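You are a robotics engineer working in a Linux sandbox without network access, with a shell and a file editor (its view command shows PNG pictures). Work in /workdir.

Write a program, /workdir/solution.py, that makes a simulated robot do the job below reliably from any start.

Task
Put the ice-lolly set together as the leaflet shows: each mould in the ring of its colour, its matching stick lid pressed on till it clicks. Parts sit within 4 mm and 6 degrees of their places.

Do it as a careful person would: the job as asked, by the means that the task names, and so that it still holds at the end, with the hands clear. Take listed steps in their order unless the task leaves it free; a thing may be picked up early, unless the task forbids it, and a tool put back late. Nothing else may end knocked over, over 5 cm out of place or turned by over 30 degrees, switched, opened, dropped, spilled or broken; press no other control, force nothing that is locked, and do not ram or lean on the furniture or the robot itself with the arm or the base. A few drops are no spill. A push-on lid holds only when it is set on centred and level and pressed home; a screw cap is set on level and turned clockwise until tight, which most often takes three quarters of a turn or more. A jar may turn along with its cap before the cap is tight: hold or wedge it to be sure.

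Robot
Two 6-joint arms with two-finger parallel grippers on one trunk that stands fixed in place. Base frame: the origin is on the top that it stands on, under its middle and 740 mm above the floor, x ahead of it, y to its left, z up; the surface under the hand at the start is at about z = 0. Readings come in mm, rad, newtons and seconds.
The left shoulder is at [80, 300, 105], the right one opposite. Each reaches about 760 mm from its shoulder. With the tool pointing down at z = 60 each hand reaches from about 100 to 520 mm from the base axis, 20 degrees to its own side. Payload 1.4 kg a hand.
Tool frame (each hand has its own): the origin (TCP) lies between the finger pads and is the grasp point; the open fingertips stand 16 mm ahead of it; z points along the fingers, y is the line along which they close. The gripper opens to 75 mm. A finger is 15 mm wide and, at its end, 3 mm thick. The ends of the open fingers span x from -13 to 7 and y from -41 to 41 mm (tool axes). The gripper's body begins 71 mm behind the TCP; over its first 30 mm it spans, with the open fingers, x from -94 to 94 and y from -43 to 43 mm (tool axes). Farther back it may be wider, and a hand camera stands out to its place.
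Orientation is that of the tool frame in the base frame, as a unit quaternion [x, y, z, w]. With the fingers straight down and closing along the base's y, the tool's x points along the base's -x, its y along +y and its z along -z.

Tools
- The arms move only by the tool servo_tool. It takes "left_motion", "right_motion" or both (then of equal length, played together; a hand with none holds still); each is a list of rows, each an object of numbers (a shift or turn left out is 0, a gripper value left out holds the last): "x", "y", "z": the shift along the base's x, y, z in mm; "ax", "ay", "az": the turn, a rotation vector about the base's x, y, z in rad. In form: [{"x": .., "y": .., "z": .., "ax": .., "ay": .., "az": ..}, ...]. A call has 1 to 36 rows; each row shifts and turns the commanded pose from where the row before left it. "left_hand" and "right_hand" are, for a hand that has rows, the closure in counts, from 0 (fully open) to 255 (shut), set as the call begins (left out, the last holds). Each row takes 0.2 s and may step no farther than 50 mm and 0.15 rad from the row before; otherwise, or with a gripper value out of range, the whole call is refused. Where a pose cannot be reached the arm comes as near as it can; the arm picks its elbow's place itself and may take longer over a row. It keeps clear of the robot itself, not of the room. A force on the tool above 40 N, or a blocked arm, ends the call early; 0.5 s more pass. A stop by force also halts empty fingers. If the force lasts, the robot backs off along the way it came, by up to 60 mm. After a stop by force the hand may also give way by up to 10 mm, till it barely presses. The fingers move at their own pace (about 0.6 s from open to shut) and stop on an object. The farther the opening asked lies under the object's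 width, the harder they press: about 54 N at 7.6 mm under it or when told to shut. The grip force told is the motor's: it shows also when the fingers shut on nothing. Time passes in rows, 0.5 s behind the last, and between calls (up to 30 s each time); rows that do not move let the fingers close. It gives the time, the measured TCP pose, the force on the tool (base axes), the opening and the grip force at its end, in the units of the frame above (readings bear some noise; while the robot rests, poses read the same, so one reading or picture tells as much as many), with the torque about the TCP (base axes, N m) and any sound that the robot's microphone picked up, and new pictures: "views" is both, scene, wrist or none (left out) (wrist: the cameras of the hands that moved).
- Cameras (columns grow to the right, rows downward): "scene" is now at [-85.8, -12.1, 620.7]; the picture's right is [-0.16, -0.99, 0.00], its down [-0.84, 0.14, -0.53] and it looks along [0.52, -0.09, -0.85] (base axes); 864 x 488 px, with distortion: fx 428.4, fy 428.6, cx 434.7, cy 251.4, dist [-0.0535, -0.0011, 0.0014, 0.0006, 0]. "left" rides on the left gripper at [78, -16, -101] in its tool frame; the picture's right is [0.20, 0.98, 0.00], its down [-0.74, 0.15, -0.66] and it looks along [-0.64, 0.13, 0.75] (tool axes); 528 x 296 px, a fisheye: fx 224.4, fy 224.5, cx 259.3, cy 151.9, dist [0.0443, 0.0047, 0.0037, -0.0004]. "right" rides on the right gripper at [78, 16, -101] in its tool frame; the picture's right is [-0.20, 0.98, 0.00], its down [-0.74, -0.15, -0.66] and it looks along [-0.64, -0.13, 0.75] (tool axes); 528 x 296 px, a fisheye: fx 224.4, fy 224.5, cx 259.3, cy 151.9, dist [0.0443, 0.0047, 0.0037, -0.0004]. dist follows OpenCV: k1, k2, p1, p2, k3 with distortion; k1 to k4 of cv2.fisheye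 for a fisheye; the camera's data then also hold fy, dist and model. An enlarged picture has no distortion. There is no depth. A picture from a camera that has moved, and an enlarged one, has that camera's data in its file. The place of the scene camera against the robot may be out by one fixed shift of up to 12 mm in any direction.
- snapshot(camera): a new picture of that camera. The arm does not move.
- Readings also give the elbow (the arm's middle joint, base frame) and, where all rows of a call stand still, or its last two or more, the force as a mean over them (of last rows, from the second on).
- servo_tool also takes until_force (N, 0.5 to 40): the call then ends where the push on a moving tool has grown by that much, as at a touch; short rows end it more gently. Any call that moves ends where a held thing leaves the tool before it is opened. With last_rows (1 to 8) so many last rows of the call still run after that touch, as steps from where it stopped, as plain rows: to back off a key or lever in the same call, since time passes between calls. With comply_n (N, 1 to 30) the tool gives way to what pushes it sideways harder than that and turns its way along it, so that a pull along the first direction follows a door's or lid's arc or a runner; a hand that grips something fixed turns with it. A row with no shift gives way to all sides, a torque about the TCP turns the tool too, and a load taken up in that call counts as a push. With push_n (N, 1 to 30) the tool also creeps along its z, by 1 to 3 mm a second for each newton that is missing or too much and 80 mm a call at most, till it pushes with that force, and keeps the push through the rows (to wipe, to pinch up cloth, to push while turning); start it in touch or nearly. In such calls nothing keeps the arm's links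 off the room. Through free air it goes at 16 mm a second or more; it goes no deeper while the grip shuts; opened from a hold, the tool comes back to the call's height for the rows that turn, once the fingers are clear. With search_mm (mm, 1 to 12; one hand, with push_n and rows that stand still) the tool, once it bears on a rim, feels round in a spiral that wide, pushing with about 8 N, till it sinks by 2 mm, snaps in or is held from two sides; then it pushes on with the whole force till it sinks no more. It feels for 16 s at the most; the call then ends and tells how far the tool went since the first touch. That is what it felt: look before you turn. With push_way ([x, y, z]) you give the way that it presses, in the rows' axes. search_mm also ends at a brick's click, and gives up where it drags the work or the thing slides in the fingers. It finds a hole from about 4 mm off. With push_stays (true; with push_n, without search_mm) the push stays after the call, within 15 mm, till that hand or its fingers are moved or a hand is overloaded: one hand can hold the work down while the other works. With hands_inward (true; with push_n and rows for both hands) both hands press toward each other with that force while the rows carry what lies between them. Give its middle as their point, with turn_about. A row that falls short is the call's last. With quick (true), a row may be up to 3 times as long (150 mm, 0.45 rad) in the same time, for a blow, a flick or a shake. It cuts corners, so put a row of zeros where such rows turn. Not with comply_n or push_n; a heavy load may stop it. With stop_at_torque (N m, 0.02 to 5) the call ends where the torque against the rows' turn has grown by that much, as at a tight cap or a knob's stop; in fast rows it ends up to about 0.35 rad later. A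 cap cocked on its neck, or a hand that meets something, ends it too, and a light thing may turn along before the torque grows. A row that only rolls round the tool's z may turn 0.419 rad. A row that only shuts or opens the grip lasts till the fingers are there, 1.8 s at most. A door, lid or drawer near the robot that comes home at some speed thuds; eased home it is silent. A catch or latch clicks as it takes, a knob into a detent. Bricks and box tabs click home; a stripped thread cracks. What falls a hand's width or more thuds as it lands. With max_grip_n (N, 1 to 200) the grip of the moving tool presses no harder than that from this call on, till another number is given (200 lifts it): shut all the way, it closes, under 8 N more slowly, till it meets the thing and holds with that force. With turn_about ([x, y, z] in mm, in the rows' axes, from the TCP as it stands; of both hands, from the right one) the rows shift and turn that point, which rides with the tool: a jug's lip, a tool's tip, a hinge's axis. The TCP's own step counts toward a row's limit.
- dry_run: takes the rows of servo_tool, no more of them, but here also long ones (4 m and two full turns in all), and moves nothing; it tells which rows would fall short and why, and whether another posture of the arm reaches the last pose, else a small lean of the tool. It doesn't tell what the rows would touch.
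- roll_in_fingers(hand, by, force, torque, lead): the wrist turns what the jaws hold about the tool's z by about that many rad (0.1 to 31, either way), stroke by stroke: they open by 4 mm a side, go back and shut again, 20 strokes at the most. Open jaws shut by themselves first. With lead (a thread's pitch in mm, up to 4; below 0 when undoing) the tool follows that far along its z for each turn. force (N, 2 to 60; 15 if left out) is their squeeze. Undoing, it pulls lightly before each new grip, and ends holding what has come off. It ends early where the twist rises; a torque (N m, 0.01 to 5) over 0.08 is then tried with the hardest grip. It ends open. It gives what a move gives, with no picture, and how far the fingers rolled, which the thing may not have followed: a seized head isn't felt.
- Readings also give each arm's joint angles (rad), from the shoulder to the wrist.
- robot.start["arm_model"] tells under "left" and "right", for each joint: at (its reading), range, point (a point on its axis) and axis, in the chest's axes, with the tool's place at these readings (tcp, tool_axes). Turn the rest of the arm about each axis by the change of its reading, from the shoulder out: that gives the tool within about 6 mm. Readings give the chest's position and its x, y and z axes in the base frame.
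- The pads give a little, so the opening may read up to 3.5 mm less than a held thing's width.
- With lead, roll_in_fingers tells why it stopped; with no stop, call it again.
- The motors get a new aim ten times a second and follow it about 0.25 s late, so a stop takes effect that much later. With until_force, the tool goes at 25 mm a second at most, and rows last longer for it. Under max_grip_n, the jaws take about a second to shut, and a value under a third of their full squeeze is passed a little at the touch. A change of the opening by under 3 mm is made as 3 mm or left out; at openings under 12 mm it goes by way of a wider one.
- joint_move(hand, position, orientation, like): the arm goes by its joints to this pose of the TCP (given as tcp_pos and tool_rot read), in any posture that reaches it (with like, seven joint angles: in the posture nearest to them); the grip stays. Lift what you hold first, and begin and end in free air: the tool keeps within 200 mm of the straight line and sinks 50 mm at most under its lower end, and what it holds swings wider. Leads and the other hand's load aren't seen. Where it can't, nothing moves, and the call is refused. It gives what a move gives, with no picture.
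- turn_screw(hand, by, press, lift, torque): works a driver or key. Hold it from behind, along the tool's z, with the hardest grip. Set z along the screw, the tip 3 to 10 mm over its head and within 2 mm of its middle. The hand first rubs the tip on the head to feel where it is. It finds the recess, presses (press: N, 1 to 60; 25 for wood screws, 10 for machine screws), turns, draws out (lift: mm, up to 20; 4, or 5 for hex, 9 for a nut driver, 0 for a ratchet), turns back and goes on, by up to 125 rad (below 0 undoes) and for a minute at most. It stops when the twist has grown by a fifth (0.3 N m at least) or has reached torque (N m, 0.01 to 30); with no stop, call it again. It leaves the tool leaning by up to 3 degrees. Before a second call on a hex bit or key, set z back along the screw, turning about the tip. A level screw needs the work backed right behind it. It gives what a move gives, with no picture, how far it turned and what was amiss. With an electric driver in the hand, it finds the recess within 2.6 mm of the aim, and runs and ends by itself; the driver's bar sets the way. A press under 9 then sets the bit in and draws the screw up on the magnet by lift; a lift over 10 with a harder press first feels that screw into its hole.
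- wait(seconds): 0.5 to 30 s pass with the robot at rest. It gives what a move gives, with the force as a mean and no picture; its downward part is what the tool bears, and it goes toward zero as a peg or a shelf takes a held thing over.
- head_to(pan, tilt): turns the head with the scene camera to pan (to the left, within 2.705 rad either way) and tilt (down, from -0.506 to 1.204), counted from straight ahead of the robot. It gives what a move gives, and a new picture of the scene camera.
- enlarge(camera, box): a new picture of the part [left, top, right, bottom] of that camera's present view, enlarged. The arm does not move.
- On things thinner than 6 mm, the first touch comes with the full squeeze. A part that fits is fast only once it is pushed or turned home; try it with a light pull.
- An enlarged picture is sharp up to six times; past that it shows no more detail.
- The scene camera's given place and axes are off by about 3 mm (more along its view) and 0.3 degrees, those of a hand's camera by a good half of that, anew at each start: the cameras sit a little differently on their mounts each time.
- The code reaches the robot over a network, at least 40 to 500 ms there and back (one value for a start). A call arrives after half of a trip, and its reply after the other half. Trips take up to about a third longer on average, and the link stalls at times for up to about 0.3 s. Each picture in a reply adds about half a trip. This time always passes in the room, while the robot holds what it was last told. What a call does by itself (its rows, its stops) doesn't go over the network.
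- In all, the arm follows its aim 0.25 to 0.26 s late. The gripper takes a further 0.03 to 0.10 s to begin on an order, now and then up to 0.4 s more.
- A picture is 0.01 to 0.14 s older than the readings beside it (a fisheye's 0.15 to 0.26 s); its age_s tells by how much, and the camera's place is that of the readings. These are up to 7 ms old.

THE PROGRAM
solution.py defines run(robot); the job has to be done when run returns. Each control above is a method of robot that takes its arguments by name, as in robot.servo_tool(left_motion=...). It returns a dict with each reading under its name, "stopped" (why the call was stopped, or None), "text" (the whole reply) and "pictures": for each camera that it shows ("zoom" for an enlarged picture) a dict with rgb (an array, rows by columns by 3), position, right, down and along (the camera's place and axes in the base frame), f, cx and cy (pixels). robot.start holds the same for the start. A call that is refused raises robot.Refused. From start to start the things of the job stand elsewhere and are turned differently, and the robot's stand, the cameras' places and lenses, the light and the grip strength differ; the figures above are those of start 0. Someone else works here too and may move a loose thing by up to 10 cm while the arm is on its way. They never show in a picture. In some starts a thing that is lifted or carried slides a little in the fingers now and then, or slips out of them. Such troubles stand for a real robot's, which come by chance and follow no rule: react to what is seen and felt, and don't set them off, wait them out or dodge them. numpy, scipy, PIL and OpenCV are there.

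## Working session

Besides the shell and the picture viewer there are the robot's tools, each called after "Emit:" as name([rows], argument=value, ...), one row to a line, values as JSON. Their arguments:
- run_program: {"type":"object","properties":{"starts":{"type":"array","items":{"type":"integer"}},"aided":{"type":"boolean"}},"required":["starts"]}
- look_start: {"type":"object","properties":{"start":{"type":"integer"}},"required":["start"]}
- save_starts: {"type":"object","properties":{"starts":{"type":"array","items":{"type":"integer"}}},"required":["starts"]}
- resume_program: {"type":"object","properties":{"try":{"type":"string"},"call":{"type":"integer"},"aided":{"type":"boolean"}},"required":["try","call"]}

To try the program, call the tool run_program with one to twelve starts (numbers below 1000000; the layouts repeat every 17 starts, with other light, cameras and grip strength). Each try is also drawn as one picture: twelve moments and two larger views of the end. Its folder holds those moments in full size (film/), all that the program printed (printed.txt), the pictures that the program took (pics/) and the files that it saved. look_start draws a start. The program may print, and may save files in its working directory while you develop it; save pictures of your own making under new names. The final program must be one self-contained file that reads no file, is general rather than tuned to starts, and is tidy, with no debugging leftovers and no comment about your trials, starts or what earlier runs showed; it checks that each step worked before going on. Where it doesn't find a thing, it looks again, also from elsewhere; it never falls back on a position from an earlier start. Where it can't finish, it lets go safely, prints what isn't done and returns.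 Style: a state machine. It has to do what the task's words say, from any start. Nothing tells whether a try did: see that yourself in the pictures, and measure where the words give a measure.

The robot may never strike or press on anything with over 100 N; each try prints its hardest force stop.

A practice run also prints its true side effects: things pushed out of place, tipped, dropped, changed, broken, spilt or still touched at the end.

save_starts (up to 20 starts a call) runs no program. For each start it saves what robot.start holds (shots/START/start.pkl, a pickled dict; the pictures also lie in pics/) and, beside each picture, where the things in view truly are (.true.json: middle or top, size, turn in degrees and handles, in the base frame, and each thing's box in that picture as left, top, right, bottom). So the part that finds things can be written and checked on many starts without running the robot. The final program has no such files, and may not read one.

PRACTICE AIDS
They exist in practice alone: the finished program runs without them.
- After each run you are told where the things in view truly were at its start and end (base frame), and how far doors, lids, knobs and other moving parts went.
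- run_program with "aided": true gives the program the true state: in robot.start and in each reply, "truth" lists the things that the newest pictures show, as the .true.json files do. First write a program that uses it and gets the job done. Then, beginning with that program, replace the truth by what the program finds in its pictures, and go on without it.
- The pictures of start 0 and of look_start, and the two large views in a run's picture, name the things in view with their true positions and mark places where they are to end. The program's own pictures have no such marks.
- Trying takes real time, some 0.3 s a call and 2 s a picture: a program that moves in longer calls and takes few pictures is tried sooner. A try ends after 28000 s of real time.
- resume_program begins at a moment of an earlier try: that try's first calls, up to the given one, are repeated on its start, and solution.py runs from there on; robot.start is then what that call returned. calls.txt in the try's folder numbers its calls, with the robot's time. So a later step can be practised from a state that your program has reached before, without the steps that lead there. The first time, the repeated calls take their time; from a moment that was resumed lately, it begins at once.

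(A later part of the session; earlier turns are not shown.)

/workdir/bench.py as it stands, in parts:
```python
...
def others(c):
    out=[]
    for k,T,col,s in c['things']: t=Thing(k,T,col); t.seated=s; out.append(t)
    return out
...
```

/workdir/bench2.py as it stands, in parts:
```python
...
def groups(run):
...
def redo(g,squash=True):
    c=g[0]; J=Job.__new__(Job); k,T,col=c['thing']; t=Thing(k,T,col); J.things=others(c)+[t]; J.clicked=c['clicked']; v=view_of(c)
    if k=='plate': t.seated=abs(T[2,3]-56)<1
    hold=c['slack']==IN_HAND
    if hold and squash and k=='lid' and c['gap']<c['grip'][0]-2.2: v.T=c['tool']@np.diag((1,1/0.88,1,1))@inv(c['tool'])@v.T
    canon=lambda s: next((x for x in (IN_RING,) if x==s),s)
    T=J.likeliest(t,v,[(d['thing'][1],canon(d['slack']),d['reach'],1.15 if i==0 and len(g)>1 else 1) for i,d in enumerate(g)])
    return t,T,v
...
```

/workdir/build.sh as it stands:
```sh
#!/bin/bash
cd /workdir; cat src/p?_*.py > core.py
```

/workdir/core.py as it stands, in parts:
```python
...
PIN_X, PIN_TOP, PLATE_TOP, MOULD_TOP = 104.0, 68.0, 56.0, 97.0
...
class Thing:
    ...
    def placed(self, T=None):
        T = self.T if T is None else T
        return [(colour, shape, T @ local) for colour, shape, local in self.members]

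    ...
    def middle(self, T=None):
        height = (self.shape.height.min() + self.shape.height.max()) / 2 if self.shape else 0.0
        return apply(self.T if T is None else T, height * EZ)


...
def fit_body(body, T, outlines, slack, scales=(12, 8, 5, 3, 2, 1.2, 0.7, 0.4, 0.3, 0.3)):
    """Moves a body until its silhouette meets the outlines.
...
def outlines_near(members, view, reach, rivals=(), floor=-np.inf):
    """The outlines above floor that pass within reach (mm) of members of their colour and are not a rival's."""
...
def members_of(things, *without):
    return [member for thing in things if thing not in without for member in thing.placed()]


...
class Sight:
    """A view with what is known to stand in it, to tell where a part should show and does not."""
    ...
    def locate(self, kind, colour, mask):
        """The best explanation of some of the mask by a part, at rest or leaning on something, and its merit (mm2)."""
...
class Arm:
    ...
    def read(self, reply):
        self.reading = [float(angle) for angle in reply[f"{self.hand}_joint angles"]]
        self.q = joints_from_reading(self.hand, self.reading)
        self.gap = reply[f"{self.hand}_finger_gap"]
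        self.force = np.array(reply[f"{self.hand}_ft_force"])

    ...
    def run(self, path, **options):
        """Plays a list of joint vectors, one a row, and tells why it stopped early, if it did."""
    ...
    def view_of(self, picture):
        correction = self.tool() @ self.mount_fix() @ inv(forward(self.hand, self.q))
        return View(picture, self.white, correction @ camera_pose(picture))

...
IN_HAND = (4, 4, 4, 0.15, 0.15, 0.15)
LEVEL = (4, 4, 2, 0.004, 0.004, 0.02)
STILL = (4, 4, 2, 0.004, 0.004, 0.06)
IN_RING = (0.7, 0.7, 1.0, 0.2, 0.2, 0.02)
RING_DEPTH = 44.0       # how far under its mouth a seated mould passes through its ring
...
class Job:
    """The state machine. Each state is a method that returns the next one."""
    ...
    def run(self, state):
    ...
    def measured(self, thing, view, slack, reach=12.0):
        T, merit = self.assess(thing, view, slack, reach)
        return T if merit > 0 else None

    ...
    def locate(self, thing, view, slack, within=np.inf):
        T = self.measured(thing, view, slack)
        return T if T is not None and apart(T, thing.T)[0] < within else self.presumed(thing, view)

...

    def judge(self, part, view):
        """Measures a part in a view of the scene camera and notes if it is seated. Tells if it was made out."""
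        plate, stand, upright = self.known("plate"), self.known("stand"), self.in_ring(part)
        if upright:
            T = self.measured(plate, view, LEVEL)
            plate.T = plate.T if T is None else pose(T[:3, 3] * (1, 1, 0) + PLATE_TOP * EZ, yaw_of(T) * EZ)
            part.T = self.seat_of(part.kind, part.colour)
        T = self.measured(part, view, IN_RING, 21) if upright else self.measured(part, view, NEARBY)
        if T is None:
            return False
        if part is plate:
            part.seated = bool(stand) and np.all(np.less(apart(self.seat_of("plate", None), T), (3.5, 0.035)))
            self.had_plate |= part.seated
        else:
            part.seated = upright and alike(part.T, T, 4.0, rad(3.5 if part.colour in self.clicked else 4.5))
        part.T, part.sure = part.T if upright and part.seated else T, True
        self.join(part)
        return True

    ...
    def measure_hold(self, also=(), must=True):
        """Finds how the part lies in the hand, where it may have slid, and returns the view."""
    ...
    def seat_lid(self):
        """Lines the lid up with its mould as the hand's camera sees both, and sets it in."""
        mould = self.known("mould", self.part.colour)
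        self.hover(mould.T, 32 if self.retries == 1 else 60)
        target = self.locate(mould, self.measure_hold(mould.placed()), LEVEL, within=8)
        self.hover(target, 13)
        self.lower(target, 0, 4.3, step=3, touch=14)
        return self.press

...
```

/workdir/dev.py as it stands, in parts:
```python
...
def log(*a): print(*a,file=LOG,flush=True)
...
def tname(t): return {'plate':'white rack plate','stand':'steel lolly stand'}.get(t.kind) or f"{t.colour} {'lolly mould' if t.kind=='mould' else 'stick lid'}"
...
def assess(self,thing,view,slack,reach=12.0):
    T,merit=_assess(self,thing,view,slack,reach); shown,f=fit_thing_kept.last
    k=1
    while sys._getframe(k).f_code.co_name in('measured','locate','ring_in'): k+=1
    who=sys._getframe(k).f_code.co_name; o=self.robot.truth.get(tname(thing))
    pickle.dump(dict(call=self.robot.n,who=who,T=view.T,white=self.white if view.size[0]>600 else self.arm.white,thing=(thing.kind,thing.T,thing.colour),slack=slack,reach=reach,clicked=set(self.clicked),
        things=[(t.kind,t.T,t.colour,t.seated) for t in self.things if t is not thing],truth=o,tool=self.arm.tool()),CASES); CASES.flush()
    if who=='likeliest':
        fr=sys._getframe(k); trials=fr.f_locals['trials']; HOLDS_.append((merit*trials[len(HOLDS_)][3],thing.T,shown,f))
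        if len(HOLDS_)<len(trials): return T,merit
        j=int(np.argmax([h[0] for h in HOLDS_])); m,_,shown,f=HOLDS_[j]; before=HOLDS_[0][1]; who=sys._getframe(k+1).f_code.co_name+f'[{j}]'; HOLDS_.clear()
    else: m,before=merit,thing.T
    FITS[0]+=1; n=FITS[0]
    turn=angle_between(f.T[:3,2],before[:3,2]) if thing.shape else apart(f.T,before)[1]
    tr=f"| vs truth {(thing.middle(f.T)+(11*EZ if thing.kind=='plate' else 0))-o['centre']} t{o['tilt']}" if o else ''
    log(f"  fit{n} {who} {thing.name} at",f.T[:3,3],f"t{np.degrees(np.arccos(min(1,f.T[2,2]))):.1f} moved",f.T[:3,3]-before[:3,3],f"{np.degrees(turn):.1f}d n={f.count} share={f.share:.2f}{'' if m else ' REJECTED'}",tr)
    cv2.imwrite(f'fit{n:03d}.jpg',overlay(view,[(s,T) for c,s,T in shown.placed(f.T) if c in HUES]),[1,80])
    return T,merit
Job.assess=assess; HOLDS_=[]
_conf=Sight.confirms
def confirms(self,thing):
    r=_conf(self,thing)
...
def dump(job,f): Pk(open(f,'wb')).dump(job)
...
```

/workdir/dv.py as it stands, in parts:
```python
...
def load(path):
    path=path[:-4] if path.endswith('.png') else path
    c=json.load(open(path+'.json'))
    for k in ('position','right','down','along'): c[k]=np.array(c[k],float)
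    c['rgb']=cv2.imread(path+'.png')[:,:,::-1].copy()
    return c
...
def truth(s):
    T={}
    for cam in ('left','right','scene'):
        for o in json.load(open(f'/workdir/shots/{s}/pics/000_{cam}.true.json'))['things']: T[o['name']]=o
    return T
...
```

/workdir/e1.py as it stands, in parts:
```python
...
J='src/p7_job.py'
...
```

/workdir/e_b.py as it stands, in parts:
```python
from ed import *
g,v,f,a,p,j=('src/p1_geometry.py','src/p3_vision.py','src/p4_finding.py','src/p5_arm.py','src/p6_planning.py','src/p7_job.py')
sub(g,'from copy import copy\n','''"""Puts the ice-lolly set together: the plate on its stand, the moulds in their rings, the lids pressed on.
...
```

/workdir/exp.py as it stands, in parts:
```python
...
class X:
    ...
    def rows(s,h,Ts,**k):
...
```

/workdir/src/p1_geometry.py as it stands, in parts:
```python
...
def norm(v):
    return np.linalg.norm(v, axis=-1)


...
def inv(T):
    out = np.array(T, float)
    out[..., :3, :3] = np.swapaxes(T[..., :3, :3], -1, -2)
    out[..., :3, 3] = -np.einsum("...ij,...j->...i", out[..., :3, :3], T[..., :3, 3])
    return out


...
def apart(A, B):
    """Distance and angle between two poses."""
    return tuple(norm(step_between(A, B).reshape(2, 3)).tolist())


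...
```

```bash
cd /workdir && sed -n 1,190p src/p2_shapes.py; cat bench2.py
```

```text
# ---------------------------------------------------------------------------
# Shapes. Each tells its distance from points, its distance from rays and the
# corners of its convex pieces.
# ---------------------------------------------------------------------------

COARSE_TURNS = np.linspace(0, np.pi, 19)
FINE_TURNS = np.linspace(-1, 1, 11) * np.pi / 22


class Round:
    """A union of convex pieces about the z axis, each a list of circles (height, radius) from the top down."""

    def __init__(self, *pieces):
        self.pieces = [np.array(piece, float) for piece in pieces]
        self.height, self.radius = np.vstack(self.pieces).T
        sizes = [len(piece) for piece in pieces]
        self.first = np.cumsum([0] + sizes[:-1])
        self.piece_of = np.repeat(np.arange(len(sizes)), sizes)
        self.solid = min(sizes) > 1

    def corners(self, T, count=32):
        a = np.linspace(0, 2 * np.pi, count, endpoint=False)
        return [apply(T, np.stack([np.outer(p[:, 1], np.cos(a)), np.outer(p[:, 1], np.sin(a)),
                                   np.outer(p[:, 0], 1 + 0 * a)], -1).reshape(-1, 3)) for p in self.pieces]

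    def lowest(self, T):
        """The lowest point of the shape at a pose."""
        down = unit(T[2, 2] * T[:3, 2] - EZ) * (abs(T[2, 2]) < 0.99999)
        points = T[:3, 3] + self.height[:, None] * T[:3, 2] + self.radius[:, None] * down
        return points[points[:, 2].argmin()]

    def skin(self, spacing):
        """Points spread over the surface."""
        points = []
        for piece in self.pieces:
            for z in np.linspace(piece[0, 0], piece[-1, 0], 2 + int((piece[0, 0] - piece[-1, 0]) / spacing)):
                r = np.interp(-z, -piece[:, 0], piece[:, 1])
                a = np.linspace(0, 2 * np.pi, 3 + int(2 * np.pi * r / spacing), endpoint=False)
                points.append(np.c_[r * np.cos(a), r * np.sin(a), z + 0 * a])
        return np.vstack(points)

    def distance(self, points):
        r, z = np.hypot(points[..., 0], points[..., 1]), points[..., 2]
        out = []
        for piece in self.pieces:
            side = r - np.interp(-z, -piece[:, 0], piece[:, 1])
            end = np.maximum(z - piece[0, 0], piece[-1, 0] - z)
            out.append(np.hypot(np.maximum(side, 0), np.maximum(end, 0)) + np.minimum(np.maximum(side, end), 0))
        return np.min(out, 0)

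    def ray_gap(self, T, outline):
        """For each ray: its signed distance from the silhouette, the normal and the nearest point."""
        o, d, axis, origin = outline.origin, outline.ray, T[:3, 2], T[:3, 3]
        rows = np.arange(len(d))
        cosine = d @ axis
        sine = np.sqrt(np.maximum(1 - cosine ** 2, 1e-12))
        e1 = (axis - cosine[:, None] * d) / sine[:, None]
        u = np.sum((o - origin) * e1, 1)
        across = o - origin - u[:, None] * e1 - np.sum((o - origin) * d, 1)[:, None] * d
        v, e2 = norm(across), unit(across)

        def gaps(turns):
            c, s = np.cos(turns), np.sin(turns)
            reach = ((sine[:, None] * c)[..., None] * self.height
                     + np.hypot(cosine[:, None] * c, s)[..., None] * self.radius)
            return (u[:, None] * c + v[:, None] * s)[..., None] - reach

        coarse = np.minimum.reduceat(gaps(COARSE_TURNS[None]), self.first, axis=2)
        piece = coarse.max(1).argmin(1)
        turns = COARSE_TURNS[coarse[rows, :, piece].argmax(1)][:, None] + FINE_TURNS
        fine = np.where((self.piece_of == piece[:, None])[:, None], gaps(turns), np.inf)
        best = fine.min(2).argmax(1)
        circle = fine[rows, best].argmin(1)
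        turn = turns[rows, best][:, None]
        normal = np.cos(turn) * e1 + np.sin(turn) * e2
        on_rim = (origin + self.height[circle, None] * axis
                  + self.radius[circle, None] * unit(normal - (normal @ axis)[:, None] * axis))
        side = np.cross(axis, normal)
        slant = np.sum(d * side, 1)
        depth = (np.sum((origin - o) * side, 1) * slant + 0.02 * np.sum((on_rim - o) * d, 1)) / (slant ** 2 + 0.02)
        return fine[rows, best, circle], normal, o + depth[:, None] * d


class Box:
    """A box between two corners, with holes (x, y, radius) along z."""

    solid = True

    def __init__(self, low, high, holes=()):
        self.low, self.high, self.holes = np.array(low, float), np.array(high, float), holes
        self.middle, self.half = (self.low + self.high) / 2, (self.high - self.low) / 2

    def corners(self, T, count=None):
        return [apply(T, list(product(*zip(self.low, self.high))))]

    def skin(self, spacing):
        points = np.array(list(product(*(np.linspace(a, b, 2 + int((b - a) / spacing))
                                         for a, b in zip(self.low, self.high)))))
        return points[self.distance(points) < 0.1]

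    def distance(self, points):
        beyond = np.abs(points - self.middle) - self.half
        out = norm(np.maximum(beyond, 0)) + np.minimum(beyond.max(-1), 0)
        for x, y, radius in self.holes:
            out = np.maximum(out, radius - np.hypot(points[..., 0] - x, points[..., 1] - y))
        return out

    def ray_gap(self, T, outline):
        o, d = apply(inv(T), outline.origin) - self.middle, outline.ray @ T[:3, :3]
        rows = np.arange(len(d))
        normals = unit(np.cross(d[:, None], np.eye(3)))
        normals *= np.sign(np.sum(normals * o[:, None], -1, keepdims=True))
        gaps = np.sum(normals * o[:, None], -1) - np.abs(normals) @ self.half
        edge = gaps.argmax(1)
        normal, flat = normals[rows, edge], d * (1 - np.eye(3)[edge])
        depth = np.sum((np.sign(normal) * self.half - o) * flat, 1) / (np.sum(flat * flat, 1) + 1e-9)
        return gaps[rows, edge], normal @ T[:3, :3].T, outline.origin + depth[:, None] * outline.ray

    def ray_hit(self, T, origin, rays):
        """How far each ray runs until it meets the box."""
        o, d = apply(inv(T), origin), rays @ T[:3, :3] + 1e-9
        a, b = (self.low - o) / d, (self.high - o) / d
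        enter, leave = np.minimum(a, b).max(-1), np.maximum(a, b).min(-1)
        return np.where((enter < leave) & (enter > 0), enter, np.inf)


# ---------------------------------------------------------------------------
# The things on the table, each a list of members (colour, shape, pose).
# A mould's origin is the middle of its mouth and a lid's the middle of its
# disc's underside, so the two agree on a closed mould. The plate's origin is
# the middle of its upper face; its large hole and the stand's thick pin are at +x.
# ---------------------------------------------------------------------------

HERE = np.eye(4)
MOULD = Round([(0, 21), (-14, 21)], [(-14, 18), (-57, 18), (-85, 11.5)])
LID = Round([(36, 4), (34.8, 6.8), (32, 8), (4, 8)], [(4, 20.5), (3, 21.5), (0, 21.5)],
            [(0, 14.4), (-5.7, 14.4), (-7, 13)], [(-7, 4), (-49, 4), (-52, 2)])
SHAPES = {"mould": MOULD, "lid": LID, "closed mould": Round(*LID.pieces[:2], *MOULD.pieces)}
KINDS = ("mould", "lid")
RINGS = {"yellow": (64, 46), "orange": (0, 46), "red": (-64, 46),
         "purple": (64, -46), "blue": (0, -46), "green": (-64, -46)}
COLOURS = tuple(RINGS)
PIN_X, PIN_TOP, PLATE_TOP, MOULD_TOP = 104.0, 68.0, 56.0, 97.0
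PIN_RADII = (4.0, 7.0)
LID_HOLES = [(x, y, 15) for x in (47, 122) for y in (-80, 0, 80)]
BOARD_TOP, LID_RACK_TOP = 8.0, 64.0


def board_with_rack(near, far, top, holes):
    boxes = [Box((-155, -140, 0), (155, 140, 8)), Box((near, -120, top - 6), (far, 120, top), holes),
             Box((near, -120, 8), (far, -114, top)), Box((near, 114, 8), (far, 120, top))]
    return [("teal", box, HERE) for box in boxes]


MODELS = {
    "plate": [(None, Box((-118, -76, -6), (118, 76, 0), [xy + (19,) for xy in RINGS.values()]), HERE),
              (None, Box((-26, -4, 0), (26, 4, 28)), HERE)]
    + [(colour, Round([(0, 27)]), pose(xy + (0,))) for colour, xy in RINGS.items()],
    "stand": [("steel", Box((-120, -78, 4), (120, 78, 12)), HERE)]
    + [(None, Round([(50, 11), (12, 11)], [(PIN_TOP, r), (50, r)]), pose((x, 0, 0)))
       for x, r in zip((-PIN_X, PIN_X), PIN_RADII)],
    "mould rack": board_with_rack(-80, 75, 44, [(x, y, 19) for x in (-45, 40) for y in (-80, 0, 80)]),
    "lid rack": board_with_rack(17.5, 152, LID_RACK_TOP, LID_HOLES),
    "leaflet": [(None, Box((0, -211, 0), (6, 211, 299)), spin(1, rad(28)))],
    "basket": [(None, Box((-155, -76, 0), (155, 76, 92)), HERE), (None, Box((-140, -60, 0), (140, 76, 138)), HERE)],
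    "table": [(None, Box((-850, 0, -50), (0, 1220, 0)), HERE), (None, Box((0, -50, 0), (50, 1220, 900)), HERE),
              (None, Box((-1400, -50, 0), (0, 0, 900)), HERE)],
    "robot": [(None, Round([(40, 56), (0, 56)], [(560, 34), (40, 34)]), pose((7, 0, 0)))]
    + [(None, Box((-36, -101, 0), (36, 101, 4)), pose(base)) for base in ARM_BASE.values()],
}


class Thing:
    def __init__(self, kind, T, colour=None):
        self.kind, self.colour, self.T = kind, colour, T
        self.name = f"{colour} {kind}" if colour else kind
        self.shape = SHAPES.get(kind)
        self.members = [(colour, self.shape, HERE)] if self.shape else MODELS[kind]
        self.sure = True        # its pose has been measured
        self.seated = False     # it is in its place in the set
        self.cleared = False    # it can still be taken once the set is built

    def placed(self, T=None):
        T = self.T if T is None else T
        return [(colour, shape, T @ local) for colour, shape, local in self.members]

    def skin(self, spacing=9.0):
        return np.vstack([apply(local, shape.skin(spacing)) for _, shape, local in self.members if shape.solid])
"""Re-runs all saved fits with the present core; python3 bench2.py name runs..."""
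from bench import *
import re, itertools
from multiprocessing import Pool
cv2.setNumThreads(1)
def groups(run):
    gaps={}; cur=None
    for l in open(run+'/log.txt'):
        m=re.search(r'PLAN .* w(\d+) lean (-?\d+)',l)
        if m: cur=(int(m.group(1)),int(m.group(2)))
        m=re.match(r'\s+#(\d+) .* gap ([\d.]+)',l)
        if m: gaps[int(m.group(1))]=(float(m.group(2)),cur)
    for key,g in itertools.groupby(cases(run),lambda c:(c['call'],c['who'],c['thing'][0],c['thing'][2])):
        g=list(g); g[0]['gap'],g[0]['grip']=gaps[max(n for n in gaps if n<key[0])]
        if g[0]['truth'] and g[0]['pic']: yield g
def redo(g,squash=True):
    c=g[0]; J=Job.__new__(Job); k,T,col=c['thing']; t=Thing(k,T,col); J.things=others(c)+[t]; J.clicked=c['clicked']; v=view_of(c)
    if k=='plate': t.seated=abs(T[2,3]-56)<1
    hold=c['slack']==IN_HAND
    if hold and squash and k=='lid' and c['gap']<c['grip'][0]-2.2: v.T=c['tool']@np.diag((1,1/0.88,1,1))@inv(c['tool'])@v.T
    canon=lambda s: next((x for x in (IN_RING,) if x==s),s)
    T=J.likeliest(t,v,[(d['thing'][1],canon(d['slack']),d['reach'],1.15 if i==0 and len(g)>1 else 1) for i,d in enumerate(g)])
    return t,T,v
def one(run):
    out={}
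    for g in groups(run):
        c=g[0]; t,T,v=redo(g,'nosq' not in sys.argv[1]); who='hold' if c['slack']==IN_HAND else c['who']
        e=(np.nan,np.nan) if T is None else (norm(t.middle(T)+(11*EZ if t.kind=='plate' else 0)-c['truth']['centre']),abs(np.degrees(np.arccos(min(1,T[2,2])))-c['truth']['tilt']))
        out[run[5:],c['call'],who,t.name]=(*e,c['grip'])
    return out
def show(name,old=None):
    R=pickle.load(open(f'v/b_{name}.pkl','rb')); O=old and pickle.load(open(f'v/b_{old}.pkl','rb'))
    for who,kind in sorted({(k[2],k[3].split()[-1]) for k in R}):
        line=f'{who:10} {kind:6}'
        for D in ([O,R] if O else [R]):
            e=np.array([v[:2] for k,v in D.items() if k[2]==who and k[3].endswith(kind)]); ok=e[~np.isnan(e[:,0])]
            line+=f' | n{len(e)} rej {len(e)-len(ok)} mm {np.percentile(ok[:,0],[50,90,98])} deg {np.percentile(ok[:,1],[50,90,98])}'
        print(line)
    if O:
        bad=lambda v: 12 if np.isnan(v[0]) else v[0]+v[1]/2
        d=sorted((bad(R[k])-bad(O[k]),k) for k in R if k in O)
        print('better',sum(x<-3 for x,_ in d),'worse',sum(x>3 for x,_ in d))
        for x,k in d[::-1][:12]:
            if x>3: print('  ',k,np.array(O[k][:2]),'->',np.array(R[k][:2]),R[k][2])
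if __name__=='__main__':
    if 'oldor' in sys.argv[1]: HUES['orange']=((14,34),(0.58,0.58))
    runs=sorted(sum((glob.glob(f'runs/{r}_start*') for r in sys.argv[3:]),[]))
    R={}
    for d in Pool(2).map(one,runs,1): R.update(d)
    pickle.dump(R,open(f'v/b_{sys.argv[1]}.pkl','wb')); show(sys.argv[1],sys.argv[2] if sys.argv[2]!='-' else None)
```

```bash
cd /workdir && cat bench.py | head -60; sed -n 1,290p src/p5_arm.py | sed -n '/def look(/,$p'
```

```text
import sys,glob,pickle,os; sys.path.insert(0,'/workdir')
import core
from core import *
from dv import *
np.set_printoptions(precision=1,suppress=True,linewidth=200)
def cases(run):
    calls=[l.split() for l in open(run+'/calls.txt')]; n=[int(c[0]) for c in calls if c[3] in('head_to','enlarge','snapshot')]
    pics=[p for p in sorted(glob.glob(run+'/pics/*.png'),key=lambda p:int(os.path.basename(p).split('_')[0])) if '/000_' not in p]
    if len(n)!=len(pics): print(run,'mismatch',len(n),len(pics))
    P=dict(zip(n,pics)); f=open(run+'/cases.pkl','rb'); out=[]
    while True:
        try: c=pickle.load(f)
        except EOFError: return out
        c['pic']=P.get(c['call']); c['run']=run; out.append(c)
def view_of(c): return View(load(c['pic']),c['white'],c['T'])
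def others(c):
    out=[]
    for k,T,col,s in c['things']: t=Thing(k,T,col); t.seated=s; out.append(t)
    return out
def pairs(runs):
    out=[]
    for run in sorted(sum((glob.glob(f'runs/{r}_start*') for r in runs),[])):
        if not os.path.exists(run+'/cases.pkl'): continue
        C=cases(run)
        for i,c in enumerate(C):
            if c['who']=='seat_lid' and c['truth'] and C[i-4]['truth']: out.append((C[i-4],c))
    return out
    def look(self):
        return self.view_of(self.robot.snapshot(camera=self.hand)["pictures"][self.hand])

    def look_closely(self, points):
        """An enlarged view of the part of the picture that holds the points."""
        lens = View(self.lens, self.white, self.camera())
        pixels = lens.project(points)
        half = np.clip(np.ptp(pixels, axis=0).max() / 2 + 8, 44, 130)
        middle = np.clip((pixels.min(0) + pixels.max(0)) / 2, half, lens.size - half)
        box = [int(n) for n in np.r_[middle - half, middle + half]]
        return self.view_of(self.robot.enlarge(camera=self.hand, box=box)["pictures"]["zoom"])

    def learn(self, view, things, doubt):
        """Calibrates on the coloured things in a view, and tells how far (mm) they were from where expected."""
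        members = [member for thing in things if thing.sure for member in thing.placed() if member[0] in COLOURS]
        eye, expected = pose(view.T[:3, 3]), view.T
        scales = [scale for scale in (45, 35, 25, 18, 12, 8, 5, 3, 2, 1.5, 1, 1) if scale < 1.2 * doubt]
        fit = fit_body([(colour, shape, inv(eye) @ T) for colour, shape, T in members], eye,
                       outlines_near(members, view, 1.5 * doubt), doubt * np.repeat([0.4, 0.002], 3), scales)
        view.T = eye @ inv(fit.T) @ expected
        to_tool, misses = inv(self.tool() @ self.mount_fix()) @ expected @ inv(view.T), []
        for colour, shape, T in members:
            outlines = outlines_near([(colour, shape, T)], view, 5, [m for m in members if m[2] is not T])
            fit = fit_body([(colour, shape, HERE)], T, outlines, (4, 4, 4, 1e-3, 1e-3, 1e-3), (3, 2, 1, 0.7, 0.5))
            if fit.count >= 20 and fit.share > 0.5 and norm(fit.doubt()[:3]) < 3:
                middle = shape.height.mean() * EZ
                self.marks.append((self.q, apply(to_tool @ fit.T, middle), apply(T, middle)))
                ray = unit(apply(expected @ inv(view.T) @ fit.T, middle) - expected[:3, 3])
                misses.append(norm(np.cross(ray, apply(T, middle) - expected[:3, 3])))
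        if misses:
            self.calibrate()
        view.T = self.camera()
        return float(np.median(misses)) if len(misses) >= 3 else None

    def calibrated(self):
        postures, marks = len(self.postures), len(self.marks)
        return postures >= 5 and marks >= 16 and self.doubt <= 8 or postures >= 12

    def calibrate(self):
        q, seen, known = (np.array(column) for column in zip(*self.marks))
        sight = seen - self.mount[:3, 3]
        ray, depth_noise = unit(sight), 1.0 + 0.025 * norm(sight)

        def misfit(error):
            self.error = error
            miss = apply(inv(self.tool(q) @ self.mount_fix()), known[:, None])[:, 0] - seen
            along = np.sum(miss * ray, 1)
            miss = np.c_[(miss - along[:, None] * ray) / 1.5, along / depth_noise]
            return np.r_[(miss / (1 + norm(miss)[:, None] ** 2 / 2) ** 0.25).ravel(), error / ERROR_SPREAD]

        self.error = least_squares(misfit, self.error, x_scale=ERROR_SPREAD, max_nfev=25).x
```

```bash
cd /workdir && cat > t_setfit.py <<'E'
from bench2 import *
def variants(J,t,v):
    out={}
    T=J.measured(t,v,LEVEL); out['base']=T if T is not None and apart(T,t.T)[0]<8 else t.T
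    out['prior']=t.T
    seated=[o for o in J.things if o.seated and o.shape]
    members=[m for o in seated if not(o.kind=='lid') for m in Thing('closed mould' if o.colour in J.clicked else 'mould',o.T,o.colour).placed()]
    rivals=members_of([o for o in J.things if o.shape and not o.seated])
    outl=outlines_near(members,v,8,rivals,PLATE_TOP+3)
    body=[(c,s,inv(t.T)@T) for c,s,T in members]
    for nm,sl in (('set',(4,4,3,.015,.015,.02)),('setL',(4,4,3,.004,.004,.006))):
        f=fit_body(body,t.T,outl,sl,(5,3,2,1.5,1.2,1,1)); out[nm]=f.T
        for tight in (0.15,0.3,0.7):
            keep=t.T; t.T=f.T
            T=J.measured(t,v,(tight,tight,tight,.004,.004,.02),4); t.T=keep
            out[f'{nm}+{tight}']=f.T if T is None else T
    return out
def one(run):
    G=list(groups(run)); rows=[]
    for a,b in zip(G,G[1:]):
        if b[0]['who']=='seat_lid' and a[0]['slack']==IN_HAND:
            lid,TL,v=redo(a)
            if TL is None: continue
            el=lid.middle(TL)-a[0]['truth']['centre']
            c=b[0]; J=Job.__new__(Job); k,T,col=c['thing']; t=Thing(k,T,col); t.seated=True; J.things=others(c)+[t]; J.clicked=c['clicked']; v=view_of(c)
            rows.append((run[5:],c['call'],col,a[0]['grip'],{n:t.middle(T)-c['truth']['centre']-el for n,T in variants(J,t,v).items()}))
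    return rows
if __name__=='__main__':
    runs=sorted(sum((glob.glob(f'runs/{r}_start*') for r in sys.argv[1:]),[]))
    R=sum(Pool(2).map(one,runs,1),[]); pickle.dump(R,open('v/setfit.pkl','wb'))
    for n in R[0][4]:
        e=np.array([norm(r[4][n][:2]) for r in R]); z=np.array([abs(r[4][n][2]) for r in R])
        print(f'{n:10}',len(e),np.percentile(e,[50,75,90,95,98,100]),'>2.5:',(e>2.5).sum(),'>3.5:',(e>3.5).sum(),'z',np.percentile(z,[50,90,100]))
E
time python3 t_setfit.py 038 041
```

```text
base       158 [ 1.2  1.7  3.2  5.1  7.2 16.6] >2.5: 19 >3.5: 14 z [0.8 1.5 3.8]
prior      158 [ 2.4  3.4  4.2  4.6  5.6 12. ] >2.5: 75 >3.5: 37 z [1.4 3.7 5.4]
set        158 [ 1.8  2.4  3.3  3.9  6.3 17.1] >2.5: 32 >3.5: 15 z [0.7 2.  4.8]
set+0.15   158 [ 1.7  2.3  3.3  3.9  6.3 17. ] >2.5: 29 >3.5: 12 z [0.7 1.9 4.9]
set+0.3    158 [ 1.7  2.2  3.1  3.9  6.3 17. ] >2.5: 26 >3.5: 10 z [0.7 1.8 4.9]
set+0.7    158 [ 1.5  2.   2.8  3.5  6.1 16.7] >2.5: 23 >3.5: 8 z [0.8 1.5 4.4]
setL       158 [ 1.7  2.3  3.1  3.8  5.  16.5] >2.5: 28 >3.5: 10 z [0.8 2.  3.9]
setL+0.15  158 [ 1.6  2.2  3.1  3.8  4.9 16.4] >2.5: 25 >3.5: 10 z [0.7 1.9 3.9]
setL+0.3   158 [ 1.6  2.1  3.   3.7  4.6 16.3] >2.5: 22 >3.5: 9 z [0.8 1.8 3.9]
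setL+0.7   158 [ 1.5  1.9  2.8  3.4  4.6 16.1] >2.5: 21 >3.5: 8 z [0.8 1.5 3.4]
real	0m46.531s
user	1m30.176s
sys	0m0.578s
```

```bash
cd /workdir && python3 - <<'E'
import pickle,numpy as np
np.set_printoptions(precision=1,suppress=True,linewidth=200)
R=pickle.load(open('v/setfit.pkl','rb'))
for r in R:
    if max(np.hypot(*r[4][n][:2]) for n in('base','setL+0.7'))>2.7: print(*r[:4],*[f'{n} {r[4][n]}' for n in('base','prior','setL','setL+0.7')])
E
python3 - <<'E'
import cv2
a=cv2.imread('/workdir/runs/041_start112/fit125.jpg'); b=cv2.imread('/workdir/runs/041_start120/fit119.jpg'); c=cv2.imread('/workdir/runs/041_start120/fit134.jpg')
import numpy as np
f=lambda x: cv2.resize(x[:200,130:400],None,fx=2.2,fy=2.2,interpolation=cv2.INTER_CUBIC)
cv2.imwrite('/workdir/v/pl.png',np.hstack([f(a),f(b),f(c)]))
E
```

```text
038_start41 428 purple (16, 75) base [ 0.5  4.2 -1.3] prior [-4.2  1.5 -0.8] setL [-0.4  2.7 -1.2] setL+0.7 [ 0.2  3.7 -1.3]
038_start42 987 blue (16, 45) base [-1.5 -1.4 -0.3] prior [-3.6 -0.9 -2.1] setL [-3.2 -0.5  0.7] setL+0.7 [-2.3 -1.6  0.2]
038_start43 284 yellow (16, 67) base [-1.9 -2.1 -1.1] prior [-3.7  0.7 -0.1] setL [-3.6 -3.6 -0.4] setL+0.7 [-2.4 -2.4 -1. ]
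038_start43 414 purple (16, 75) base [-5.5 -2.4 -0.9] prior [-2.5  2.9  0.4] setL [-1.5  4.2 -2.2] setL+0.7 [-2.1  4.1 -2.7]
038_start43 434 purple (16, 75) base [-0.5  3.3 -1.8] prior [-2.4 -0.1 -0.5] setL [-2.8 -2.6 -1.3] setL+0.7 [-2.7 -1.9 -1.7]
038_start44 438 purple (16, 82) base [-6.  -4.3 -0.1] prior [-1.8 -0.2  0.3] setL [-1.9  0.7 -0.8] setL+0.7 [-2.4  1.3 -0.8]
038_start44 458 purple (16, 82) base [0.2 3.3 0.1] prior [-1.4 -0.5  0.8] setL [-0.9  0.2  0. ] setL+0.7 [-0.5  1.2  0.1]
038_start47 423 purple (16, 37) base [-1.4  0.3 -0.4] prior [-2.9  0.8 -3. ] setL [ 1.1  4.4 -3.9] setL+0.7 [ 1.   3.6 -3.4]
038_start48 490 blue (16, 83) base [ 1.7 -5.  -1.3] prior [ 0.4 -0.1 -3.7] setL [-0.1 -2.  -1.1] setL+0.7 [ 0.6 -4.1 -1.2]
038_start48 509 blue (16, 83) base [ 0.9 -3.   0. ] prior [-0.6  1.1 -3.4] setL [-0.3 -0.8 -0.7] setL+0.7 [-0.1 -1.7 -0.2]
038_start51 309 yellow (16, 82) base [-3.7  0.3 -0.4] prior [-3.4 -2.2 -2.6] setL [-2.2  0.8 -0.4] setL+0.7 [-1.9  0.9 -0.4]
038_start56 578 red (16, 38) base [ 1.6  0.4 -1.5] prior [-1.2 -1.6  0. ] setL [ 3.4  0.8 -2.5] setL+0.7 [ 2.6  0.9 -2.1]
041_start112 411 purple (16, 75) base [-0.1  6.1 -2.1] prior [-2.1 -0.7  0.4] setL [-2.1  1.5 -1.1] setL+0.7 [-1.4  2.5 -1.4]
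041_start112 432 purple (16, 75) base [ 0.4  3.2 -1.5] prior [-2.  -2.6 -1.1] setL [-0.6  0.4 -1.4] setL+0.7 [-0.3  1.2 -1.4]
041_start112 454 purple (16, 75) base [ 0.5  5.  -0.9] prior [-1.8 -1.4  0.7] setL [-1.6  1.9 -0.2] setL+0.7 [-0.3  2.8 -0.4]
041_start113 432 blue (16, 60) base [-0.8  1.6  0.7] prior [-2.8  2.4  1.2] setL [-1.7  4.4 -0.5] setL+0.7 [-1.6  4.3 -0.6]
041_start115 390 orange (16, 53) base [15.8  5.2 -3.8] prior [10.7  5.4 -3.7] setL [12.7  4.8 -2.6] setL+0.7 [14.8  5.  -3.4]
041_start116 616 blue (16, 83) base [ 1.7 -3.6 -1.1] prior [-1.8 -0.4 -3. ] setL [ 0.6 -2.4 -1.1] setL+0.7 [ 0.8 -2.9 -1.1]
041_start117 386 purple (16, 37) base [ 1.2  1.7 -2.3] prior [-1.6 -0.9 -3.3] setL [ 1.7  2.5 -2.6] setL+0.7 [ 1.5  2.3 -2.4]
041_start118 268 yellow (16, 38) base [-1.   1.8 -0.6] prior [-4.2  0.5 -3.4] setL [-3.1  0.7  0.9] setL+0.7 [-2.1  1.8  0. ]
041_start120 385 purple (16, 83) base [-4.3 -2.9 -0.9] prior [-1.9  0.3  1.5] setL [-1.5  1.8 -1.2] setL+0.7 [-1.6  1.8 -1.4]
041_start120 403 purple (16, 83) base [ 0.4  4.8 -0. ] prior [-2.5 -1.3  0.8] setL [-1.5  0.3 -0.8] setL+0.7 [-0.1  3.  -0.3]
041_start120 420 purple (16, 83) base [-3.7 -2.1 -0.7] prior [-1.7 -0.6  1.3] setL [-1.8  1.  -0.8] setL+0.7 [-1.3  0.6 -1. ]
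041_start121 455 blue (16, 75) base [ 3.8 11.6  1.2] prior [ 2.6 11.4  1.8] setL [ 5.3 15.6  0.1] setL+0.7 [ 5.4 15.1  0.1]
041_start123 445 blue (16, 53) base [ 7.1 12.   0. ] prior [ 4.8 11.   1.7] setL [ 7.6 12.7 -0.4] setL+0.7 [ 7.1 12.5 -0.2]
```

View /workdir/v/pl.png

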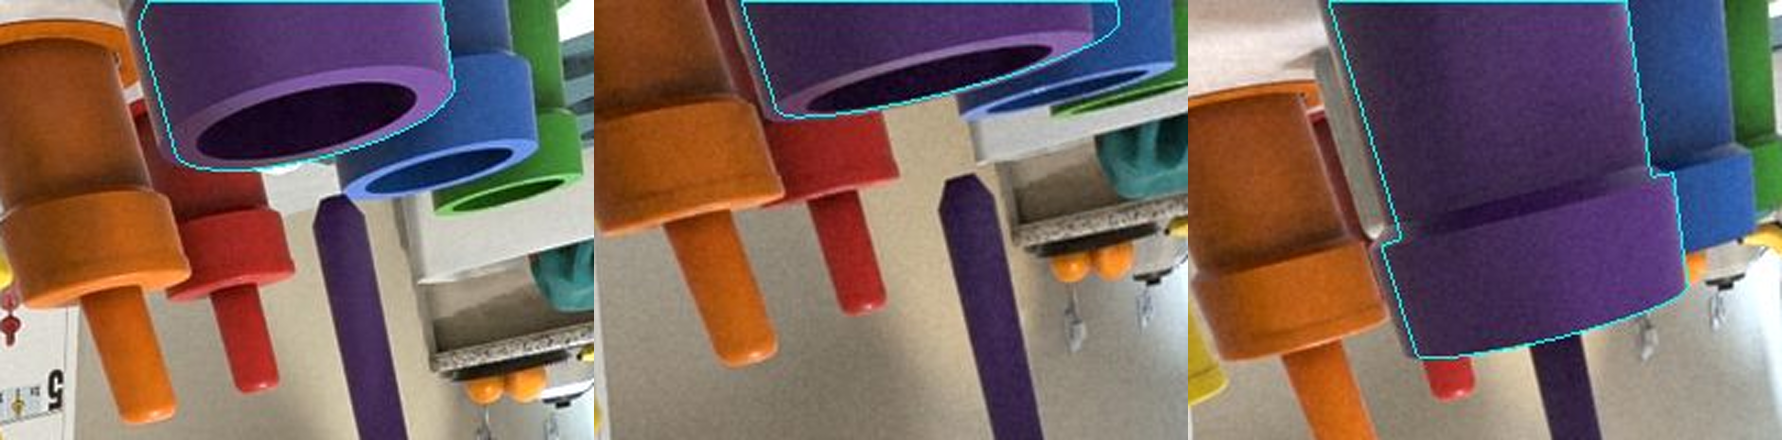

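```bash
cd /workdir && python3 - <<'E'
import pickle,numpy as np
np.set_printoptions(precision=1,suppress=True,linewidth=200)
R=[r for r in pickle.load(open('v/setfit.pkl','rb')) if np.hypot(*r[4]['prior'][:2])<8]
def ev(n,f):
    e=np.array([np.hypot(*f(r[4])[:2]) for r in R]); print(f'{n:22}',len(e),np.percentile(e,[50,75,90,95,98,100]),'>2.5:',(e>2.5).sum(),'>3:',(e>3).sum(),'>3.5:',(e>3.5).sum())
for n in('base','prior','setL','setL+0.7'): ev(n,lambda d:d[n])
ev('median3',lambda d:np.median([d['base'],d['prior'],d['setL']],0))
ev('mean3',lambda d:np.mean([d['base'],d['prior'],d['setL']],0))
ev('mean base set',lambda d:np.mean([d['base'],d['setL']],0))
for w in(.2,.35,.5): ev(f'base+{w}prior',lambda d:(1-w)*d['base']+w*d['prior'])
ev('2base+set+prior',lambda d:np.mean([d['base'],d['base'],d['prior'],d['setL']],0))
print('mean prior',np.mean([r[4]['prior'] for r in R],0),'mean base',np.mean([r[4]['base'] for r in R],0),'mean set',np.mean([r[4]['setL'] for r in R],0))
for lo,hi in((0,50),(50,70),(70,100)):
    S=[r for r in R if lo<=abs(r[3][1])<hi]
    print(lo,hi,len(S),*[f"{n} {np.percentile([np.hypot(*r[4][n][:2]) for r in S],[50,90,100])}" for n in('base','prior','setL','setL+0.7')])
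E
```

```text
base                   155 [1.2 1.7 2.7 4.2 5.2 7.4] >2.5: 16 >3: 15 >3.5: 11
prior                  155 [2.4 3.3 4.2 4.5 4.9 5.7] >2.5: 72 >3: 53 >3.5: 34
setL                   155 [1.7 2.3 2.9 3.5 4.4 5.1] >2.5: 25 >3: 14 >3.5: 7
setL+0.7               155 [1.5 1.9 2.7 3.  3.7 4.6] >2.5: 18 >3: 9 >3.5: 5
median3                155 [1.3 1.9 2.4 3.  3.3 4.1] >2.5: 14 >3: 7 >3.5: 2
mean3                  155 [1.4 2.  2.7 3.  3.3 3.6] >2.5: 20 >3: 8 >3.5: 3
mean base set          155 [1.4 1.8 2.5 3.2 3.6 4.4] >2.5: 16 >3: 10 >3.5: 5
base+0.2prior          155 [1.2 1.6 2.4 3.7 4.4 6.2] >2.5: 14 >3: 11 >3.5: 10
base+0.35prior         155 [1.3 1.9 2.6 3.  3.8 5.4] >2.5: 20 >3: 8 >3.5: 5
base+0.5prior          155 [1.5 2.2 2.9 3.2 3.4 4.5] >2.5: 22 >3: 12 >3.5: 3
2base+set+prior        155 [1.3 1.8 2.6 3.  3.3 4.4] >2.5: 19 >3: 8 >3.5: 2
mean prior [-2.2 -0.1 -1.3] mean base [-0.3  0.5 -0.8] mean set [-0.6  0.6 -0.6]
0 50 99 base [1.1 1.9 2.4] prior [2.4 4.1 5.1] setL [1.7 2.8 4.6] setL+0.7 [1.5 2.3 3.7]
50 70 30 base [1.2 1.8 2.9] prior [2.5 4.5 5.7] setL [1.4 3.5 5.1] setL+0.7 [1.4 2.2 4.6]
70 100 26 base [3.3 5.6 7.4] prior [2.2 4.1 5. ] setL [1.9 2.6 4.5] setL+0.7 [1.6 3.5 4.6]
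```

```bash
cd /workdir && python3 - <<'E'
import pickle,numpy as np
np.set_printoptions(precision=1,suppress=True,linewidth=200)
R=[r for r in pickle.load(open('v/setfit.pkl','rb')) if np.hypot(*r[4]['prior'][:2])<8 and abs(r[3][1])>=70]
def ev(n,f):
    e=np.array([np.hypot(*f(r[4])[:2]) for r in R]); print(f'{n:22}',len(e),np.percentile(e,[50,75,90,95,98,100]),'>2.5:',(e>2.5).sum(),'>3:',(e>3).sum(),'>3.5:',(e>3.5).sum())
for n in R[0][4]: ev(n,lambda d:d[n])
ev('median3',lambda d:np.median([d['base'],d['prior'],d['setL']],0))
ev('mean3',lambda d:np.mean([d['base'],d['prior'],d['setL']],0))
ev('set prior',lambda d:np.mean([d['prior'],d['setL']],0))
E
cat t_end.py; python3 t_end.py 041; grep -n "RISK\|risk" src/p6_planning.py | head -60
```

```text
base                   26 [3.3 4.7 5.6 6.1 6.8 7.4] >2.5: 15 >3: 15 >3.5: 11
prior                  26 [2.2 3.8 4.1 4.4 4.7 5. ] >2.5: 10 >3: 9 >3.5: 8
set                    26 [1.9 2.4 2.9 3.7 5.  6.2] >2.5: 4 >3: 3 >3.5: 2
set+0.15               26 [1.9 2.2 2.9 3.7 5.  6.3] >2.5: 3 >3: 3 >3.5: 2
set+0.3                26 [1.7 2.3 2.9 3.7 5.1 6.3] >2.5: 3 >3: 3 >3.5: 2
set+0.7                26 [1.8 2.8 3.6 4.1 5.2 6.2] >2.5: 9 >3: 6 >3.5: 3
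setL                   26 [1.9 2.4 2.6 3.6 4.2 4.5] >2.5: 4 >3: 2 >3.5: 2
setL+0.15              26 [1.8 2.2 2.6 3.6 4.2 4.4] >2.5: 3 >3: 2 >3.5: 2
setL+0.3               26 [1.6 2.2 2.7 3.7 4.2 4.6] >2.5: 3 >3: 2 >3.5: 2
setL+0.7               26 [1.6 2.9 3.5 4.1 4.4 4.6] >2.5: 9 >3: 6 >3.5: 3
median3                26 [1.9 2.4 2.6 3.2 3.6 3.9] >2.5: 4 >3: 2 >3.5: 1
mean3                  26 [2.  2.5 3.1 3.4 3.5 3.6] >2.5: 7 >3: 4 >3.5: 2
set prior              26 [1.9 2.5 3.  3.5 3.8 4.1] >2.5: 7 >3: 4 >3.5: 2
"""End check from the last logged truth of aided runs."""
import sys,glob,json,numpy as np
from core import RINGS
for d in sorted(sum((glob.glob(f'/workdir/runs/{r}_start*') for r in sys.argv[1:]),[])):
    try: t=json.load(open(d+'/end.json'))
    except FileNotFoundError: print(d,'no end'); continue
    s=t['steel lolly stand']; a=np.radians(s['yaw']); R=np.array([[np.cos(a),-np.sin(a)],[np.sin(a),np.cos(a)]])
    e=[np.linalg.norm(np.array(t['white rack plate']['centre'])-(*s['centre'][:2],67))]; tl=[]
    for c,xy in RINGS.items():
        for n,z in (('lolly mould',54.5),('stick lid',89)):
            o=t[f'{c} {n}']; e.append(np.linalg.norm(np.array(o['centre'])-(*(R@xy+s['centre'][:2]),z))); tl.append(o['tilt'])
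    print(d[14:],f'{max(e):.1f}mm {max(tl)}deg',end=' | ')
041_start112 2.9mm 0deg | 041_start113 2.1mm 0deg | 041_start114 2.1mm 0deg | 041_start115 1.4mm 0deg | 041_start116 2.1mm 0deg | 041_start117 2.3mm 0deg | 041_start118 1.8mm 0deg | 041_start119 2.3mm 0deg | 041_start120 1.5mm 0deg | 041_start121 1.6mm 0deg | 041_start122 3.4mm 0deg | 041_start123 2.0mm 0deg | 129:    """Tool poses in a part's frame, with the part's width there and the risk of each."""
131:    def __init__(self, poses, widths, risks):
132:        self.poses, self.widths, self.risks = np.array(poses), np.array(widths, float), np.array(risks, float)
142:             width, risk + (depth / 13) ** 2)
143:            for (height, width, risk), flip, depth, lean in product(HOLDS[kind], flips, depths, leans)]
144:    poses, widths, risks = (np.array(column) for column in zip(*rows))
149:    return Grips(poses[keep], widths[keep], risks[keep])
152:def seating_risks(kind, grips):
153:    """How much each grip adds to the risk of seating the part. Seen from straight above, a part hides its seat."""
154:    risks = ((grips.lean - rad(30)) / rad(55 if kind == "lid" else 80)) ** 2
155:    risks += 3.0 * (np.abs(grips.lean + rad(37)) < rad(20)) * (kind != "plate")
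156:    return np.where((grips.widths == 16) | (kind != "lid"), risks, np.inf)
160:    """The risk of a pose that leaves the arm that gap (mm) and its joints that room (rad)."""
197:    """A part at one pose, with the risk of every grip from every side for one arm."""
203:        self.risks = np.full(self.tools.shape[:2], np.inf)
210:            self.risks[grip, side] = np.where(gap > 0.5, crowding(gap, room), np.inf)
214:        side = self.risks[grip].argmin()
219:            self.risks[grip, side] = np.inf
265:    """Random trials within limits, each bettered in ever smaller steps. rate gives their risks and more."""
276:def passage_risks(arm, stations):
277:    """The risk of each trial, given its stations: the space, the tool's pose and the opening at each."""
280:    risks, good = np.full(len(room), np.inf), np.flatnonzero(room > 0.03)
283:        risks[good] = crowding(np.min(gaps, 0), room[good])
284:    return risks
288:    """Rough holds on a stretch of a part, each as its risk and what makes up its stance."""
297:        risks = passage_risks(arm, [(around, tools, width + spare), (space, tools, width + spare / 2),
299:        good = np.isfinite(risks)
301:        risks[good] += 30 * (1.6 - shut)
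302:        return risks + skew ** 2 + (depth / 13) ** 2, tools, width + spare
305:    return [(risk, space, tool, width, opening)
306:            for risk, tool, opening in improved(rate, limits, (2, 0.1, 0.2, 0.1, 2, 3))]
319:        risks = passage_risks(arm, [(around, tools @ pose(-back * EZ), opening) for back in (0, 10, 22, 40)]
323:        return risks + np.maximum(DIP / 2 - pressed_in, 0) ** 2 + (8 / beyond) ** 2 + turn ** 2, tools, opening
326:    return [(risk, space, tool, opening, opening, stroke)
327:            for risk, tool, opening in improved(rate, limits, (2, 2, 2, 0.1, 0.05, 0.1, 5))]
340:    def __init__(self, risk, take, put):
341:        self.risk, self.take, self.put = risk, take, put
345:    """The least risky carry between two places, each given for both arms."""
346:    extras = [seating_risks(end.part.kind, end.grips) if seating else 0.0 for end in ends]
348:        totals = [start.risks.min(1) + end.risks.min(1) + start.grips.risks + extra
384:REGRIP_RISK, GOOD_RISK, POOR_RISK, DEAD_END_RISK, WORST_RISK = 1.2, 2.5, 3.5, 9.0, 16.0
404:            place.risks += self.distrust(place.tools)
408:        """The added risk of tool poses like those with which a part could not be taken."""
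416:        if direct and direct.risk < GOOD_RISK:
418:        risk = min(self.pick_risk(part), limit)
419:        rough = risk > POOR_RISK and self.extricate(part, risk - REGRIP_RISK)
420:        if rough or risk == limit:
422:        return self.aside(part, seat, [], direct.risk - REGRIP_RISK if direct else WORST_RISK) or direct
425:        """The ways along which a lying part is free to roll, each with the risk of taking it afterwards."""
430:                yield way, min(self.pick_risk(part, T=shifted(part.T, STROKE * way)), WORST_RISK)
436:        trials += [(risk + REGRIP_RISK + onward / 2, *how) for way, onward in self.rolling_ways(part) if onward < limit
438:                   for risk, *how in strokes(space, part, way, *stretch[:3])]
439:        trials = [(risk + self.distrust(tool), space, tool, *rest) for risk, space, tool, *rest in trials]
440:        for risk, space, *how in sorted(trials, key=lambda trial: trial[0]):
441:            take = risk < limit and Stance(space, part, part.T, *how)
443:                return Move(risk, take, None)
446:    def aside(self, part, seat, keep_off, limit=WORST_RISK):
447:        """The carry to a free spot for which the risk of this and the following carry is least."""
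451:        wanted = [np.isfinite(np.minimum(a.risks.min(1), b.risks.min(1))) for a, b in zip(starts, ends)]
454:            if count > (200 if limit > DEAD_END_RISK or not best else 70 if limit > GOOD_RISK else 0):
```

```bash
cd /workdir && cat ed.py && cat solution_stub.py && python3 - <<'E'
p='src/p7_job.py'; s=open(p).read()
old='''    def judge(self, part, view):'''
new='''    def mouth_in(self, view, mould):
        """A seated mould's pose as a hand's view shows it.

        From close beside it, its glossy rim mirrors its neighbours, so the whole set is fitted instead.
        """
        T = self.locate(mould, view, LEVEL, within=8)
        if view.T[2, 3] > MOULD_TOP + 38:
            return T
        members = members_of([Thing("closed mould" if thing.colour in self.clicked else "mould", thing.T, thing.colour)
                              for thing in self.things if thing.kind == "mould" and thing.seated])
        outlines = outlines_near(members, view, 8, self.part.placed(), PLATE_TOP + 3)
        body = [(colour, shape, inv(mould.T) @ T) for colour, shape, T in members]
        return fit_body(body, mould.T, outlines, WHOLE_SET, (5, 3, 2, 1.5, 1.2, 1, 1)).T

    def judge(self, part, view):'''
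assert s.count(old)==1; s=s.replace(old,new)
old='''self.locate(mould, self.measure_hold(mould.placed()), LEVEL, within=8)'''
assert s.count(old)==1; s=s.replace(old,'self.mouth_in(self.measure_hold(mould.placed()), mould)')
old='''IN_RING = (0.7'''
assert s.count(old)==1; s=s.replace(old,'WHOLE_SET = (4, 4, 3, 0.004, 0.004, 0.006)\nIN_RING = (0.7')
open(p,'w').write(s)
p='dev.py'; s=open(p).read()
s=s.replace("in('measured','locate','ring_in')","in('measured','locate','ring_in','mouth_in')")
s=s.replace("_conf=Sight.confirms\n","""_mouth=Job.mouth_in
def mouth_in(self,view,mould):
    T=_mouth(self,view,mould); o=self.robot.truth.get(tname(mould))
    log(f'  mouth height {view.T[2,3]-97:.0f} at',T[:3,3],*(['vs truth',mould.middle(T)-o['centre']] if o else []))
    return T
Job.mouth_in=mouth_in
_conf=Sight.confirms
""")
open(p,'w').write(s)
E
./build.sh && awk 'length>120' core.py | head; cp solution_stub.py solution.py
```

```text
def sub(p,old,new,count=1):
    s=open(p).read()
    assert old in s,(p,old[:60])
    open(p,'w').write(s.replace(old,new,count))
def between(p,a,b,new):
    s=open(p).read(); i=s.index(a); j=s.index(b,i) if b else len(s)
    open(p,'w').write(s[:i]+new+s[j:])
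import sys
sys.path.insert(0,'/workdir')
import dev
def run(robot): dev.run(robot)
```

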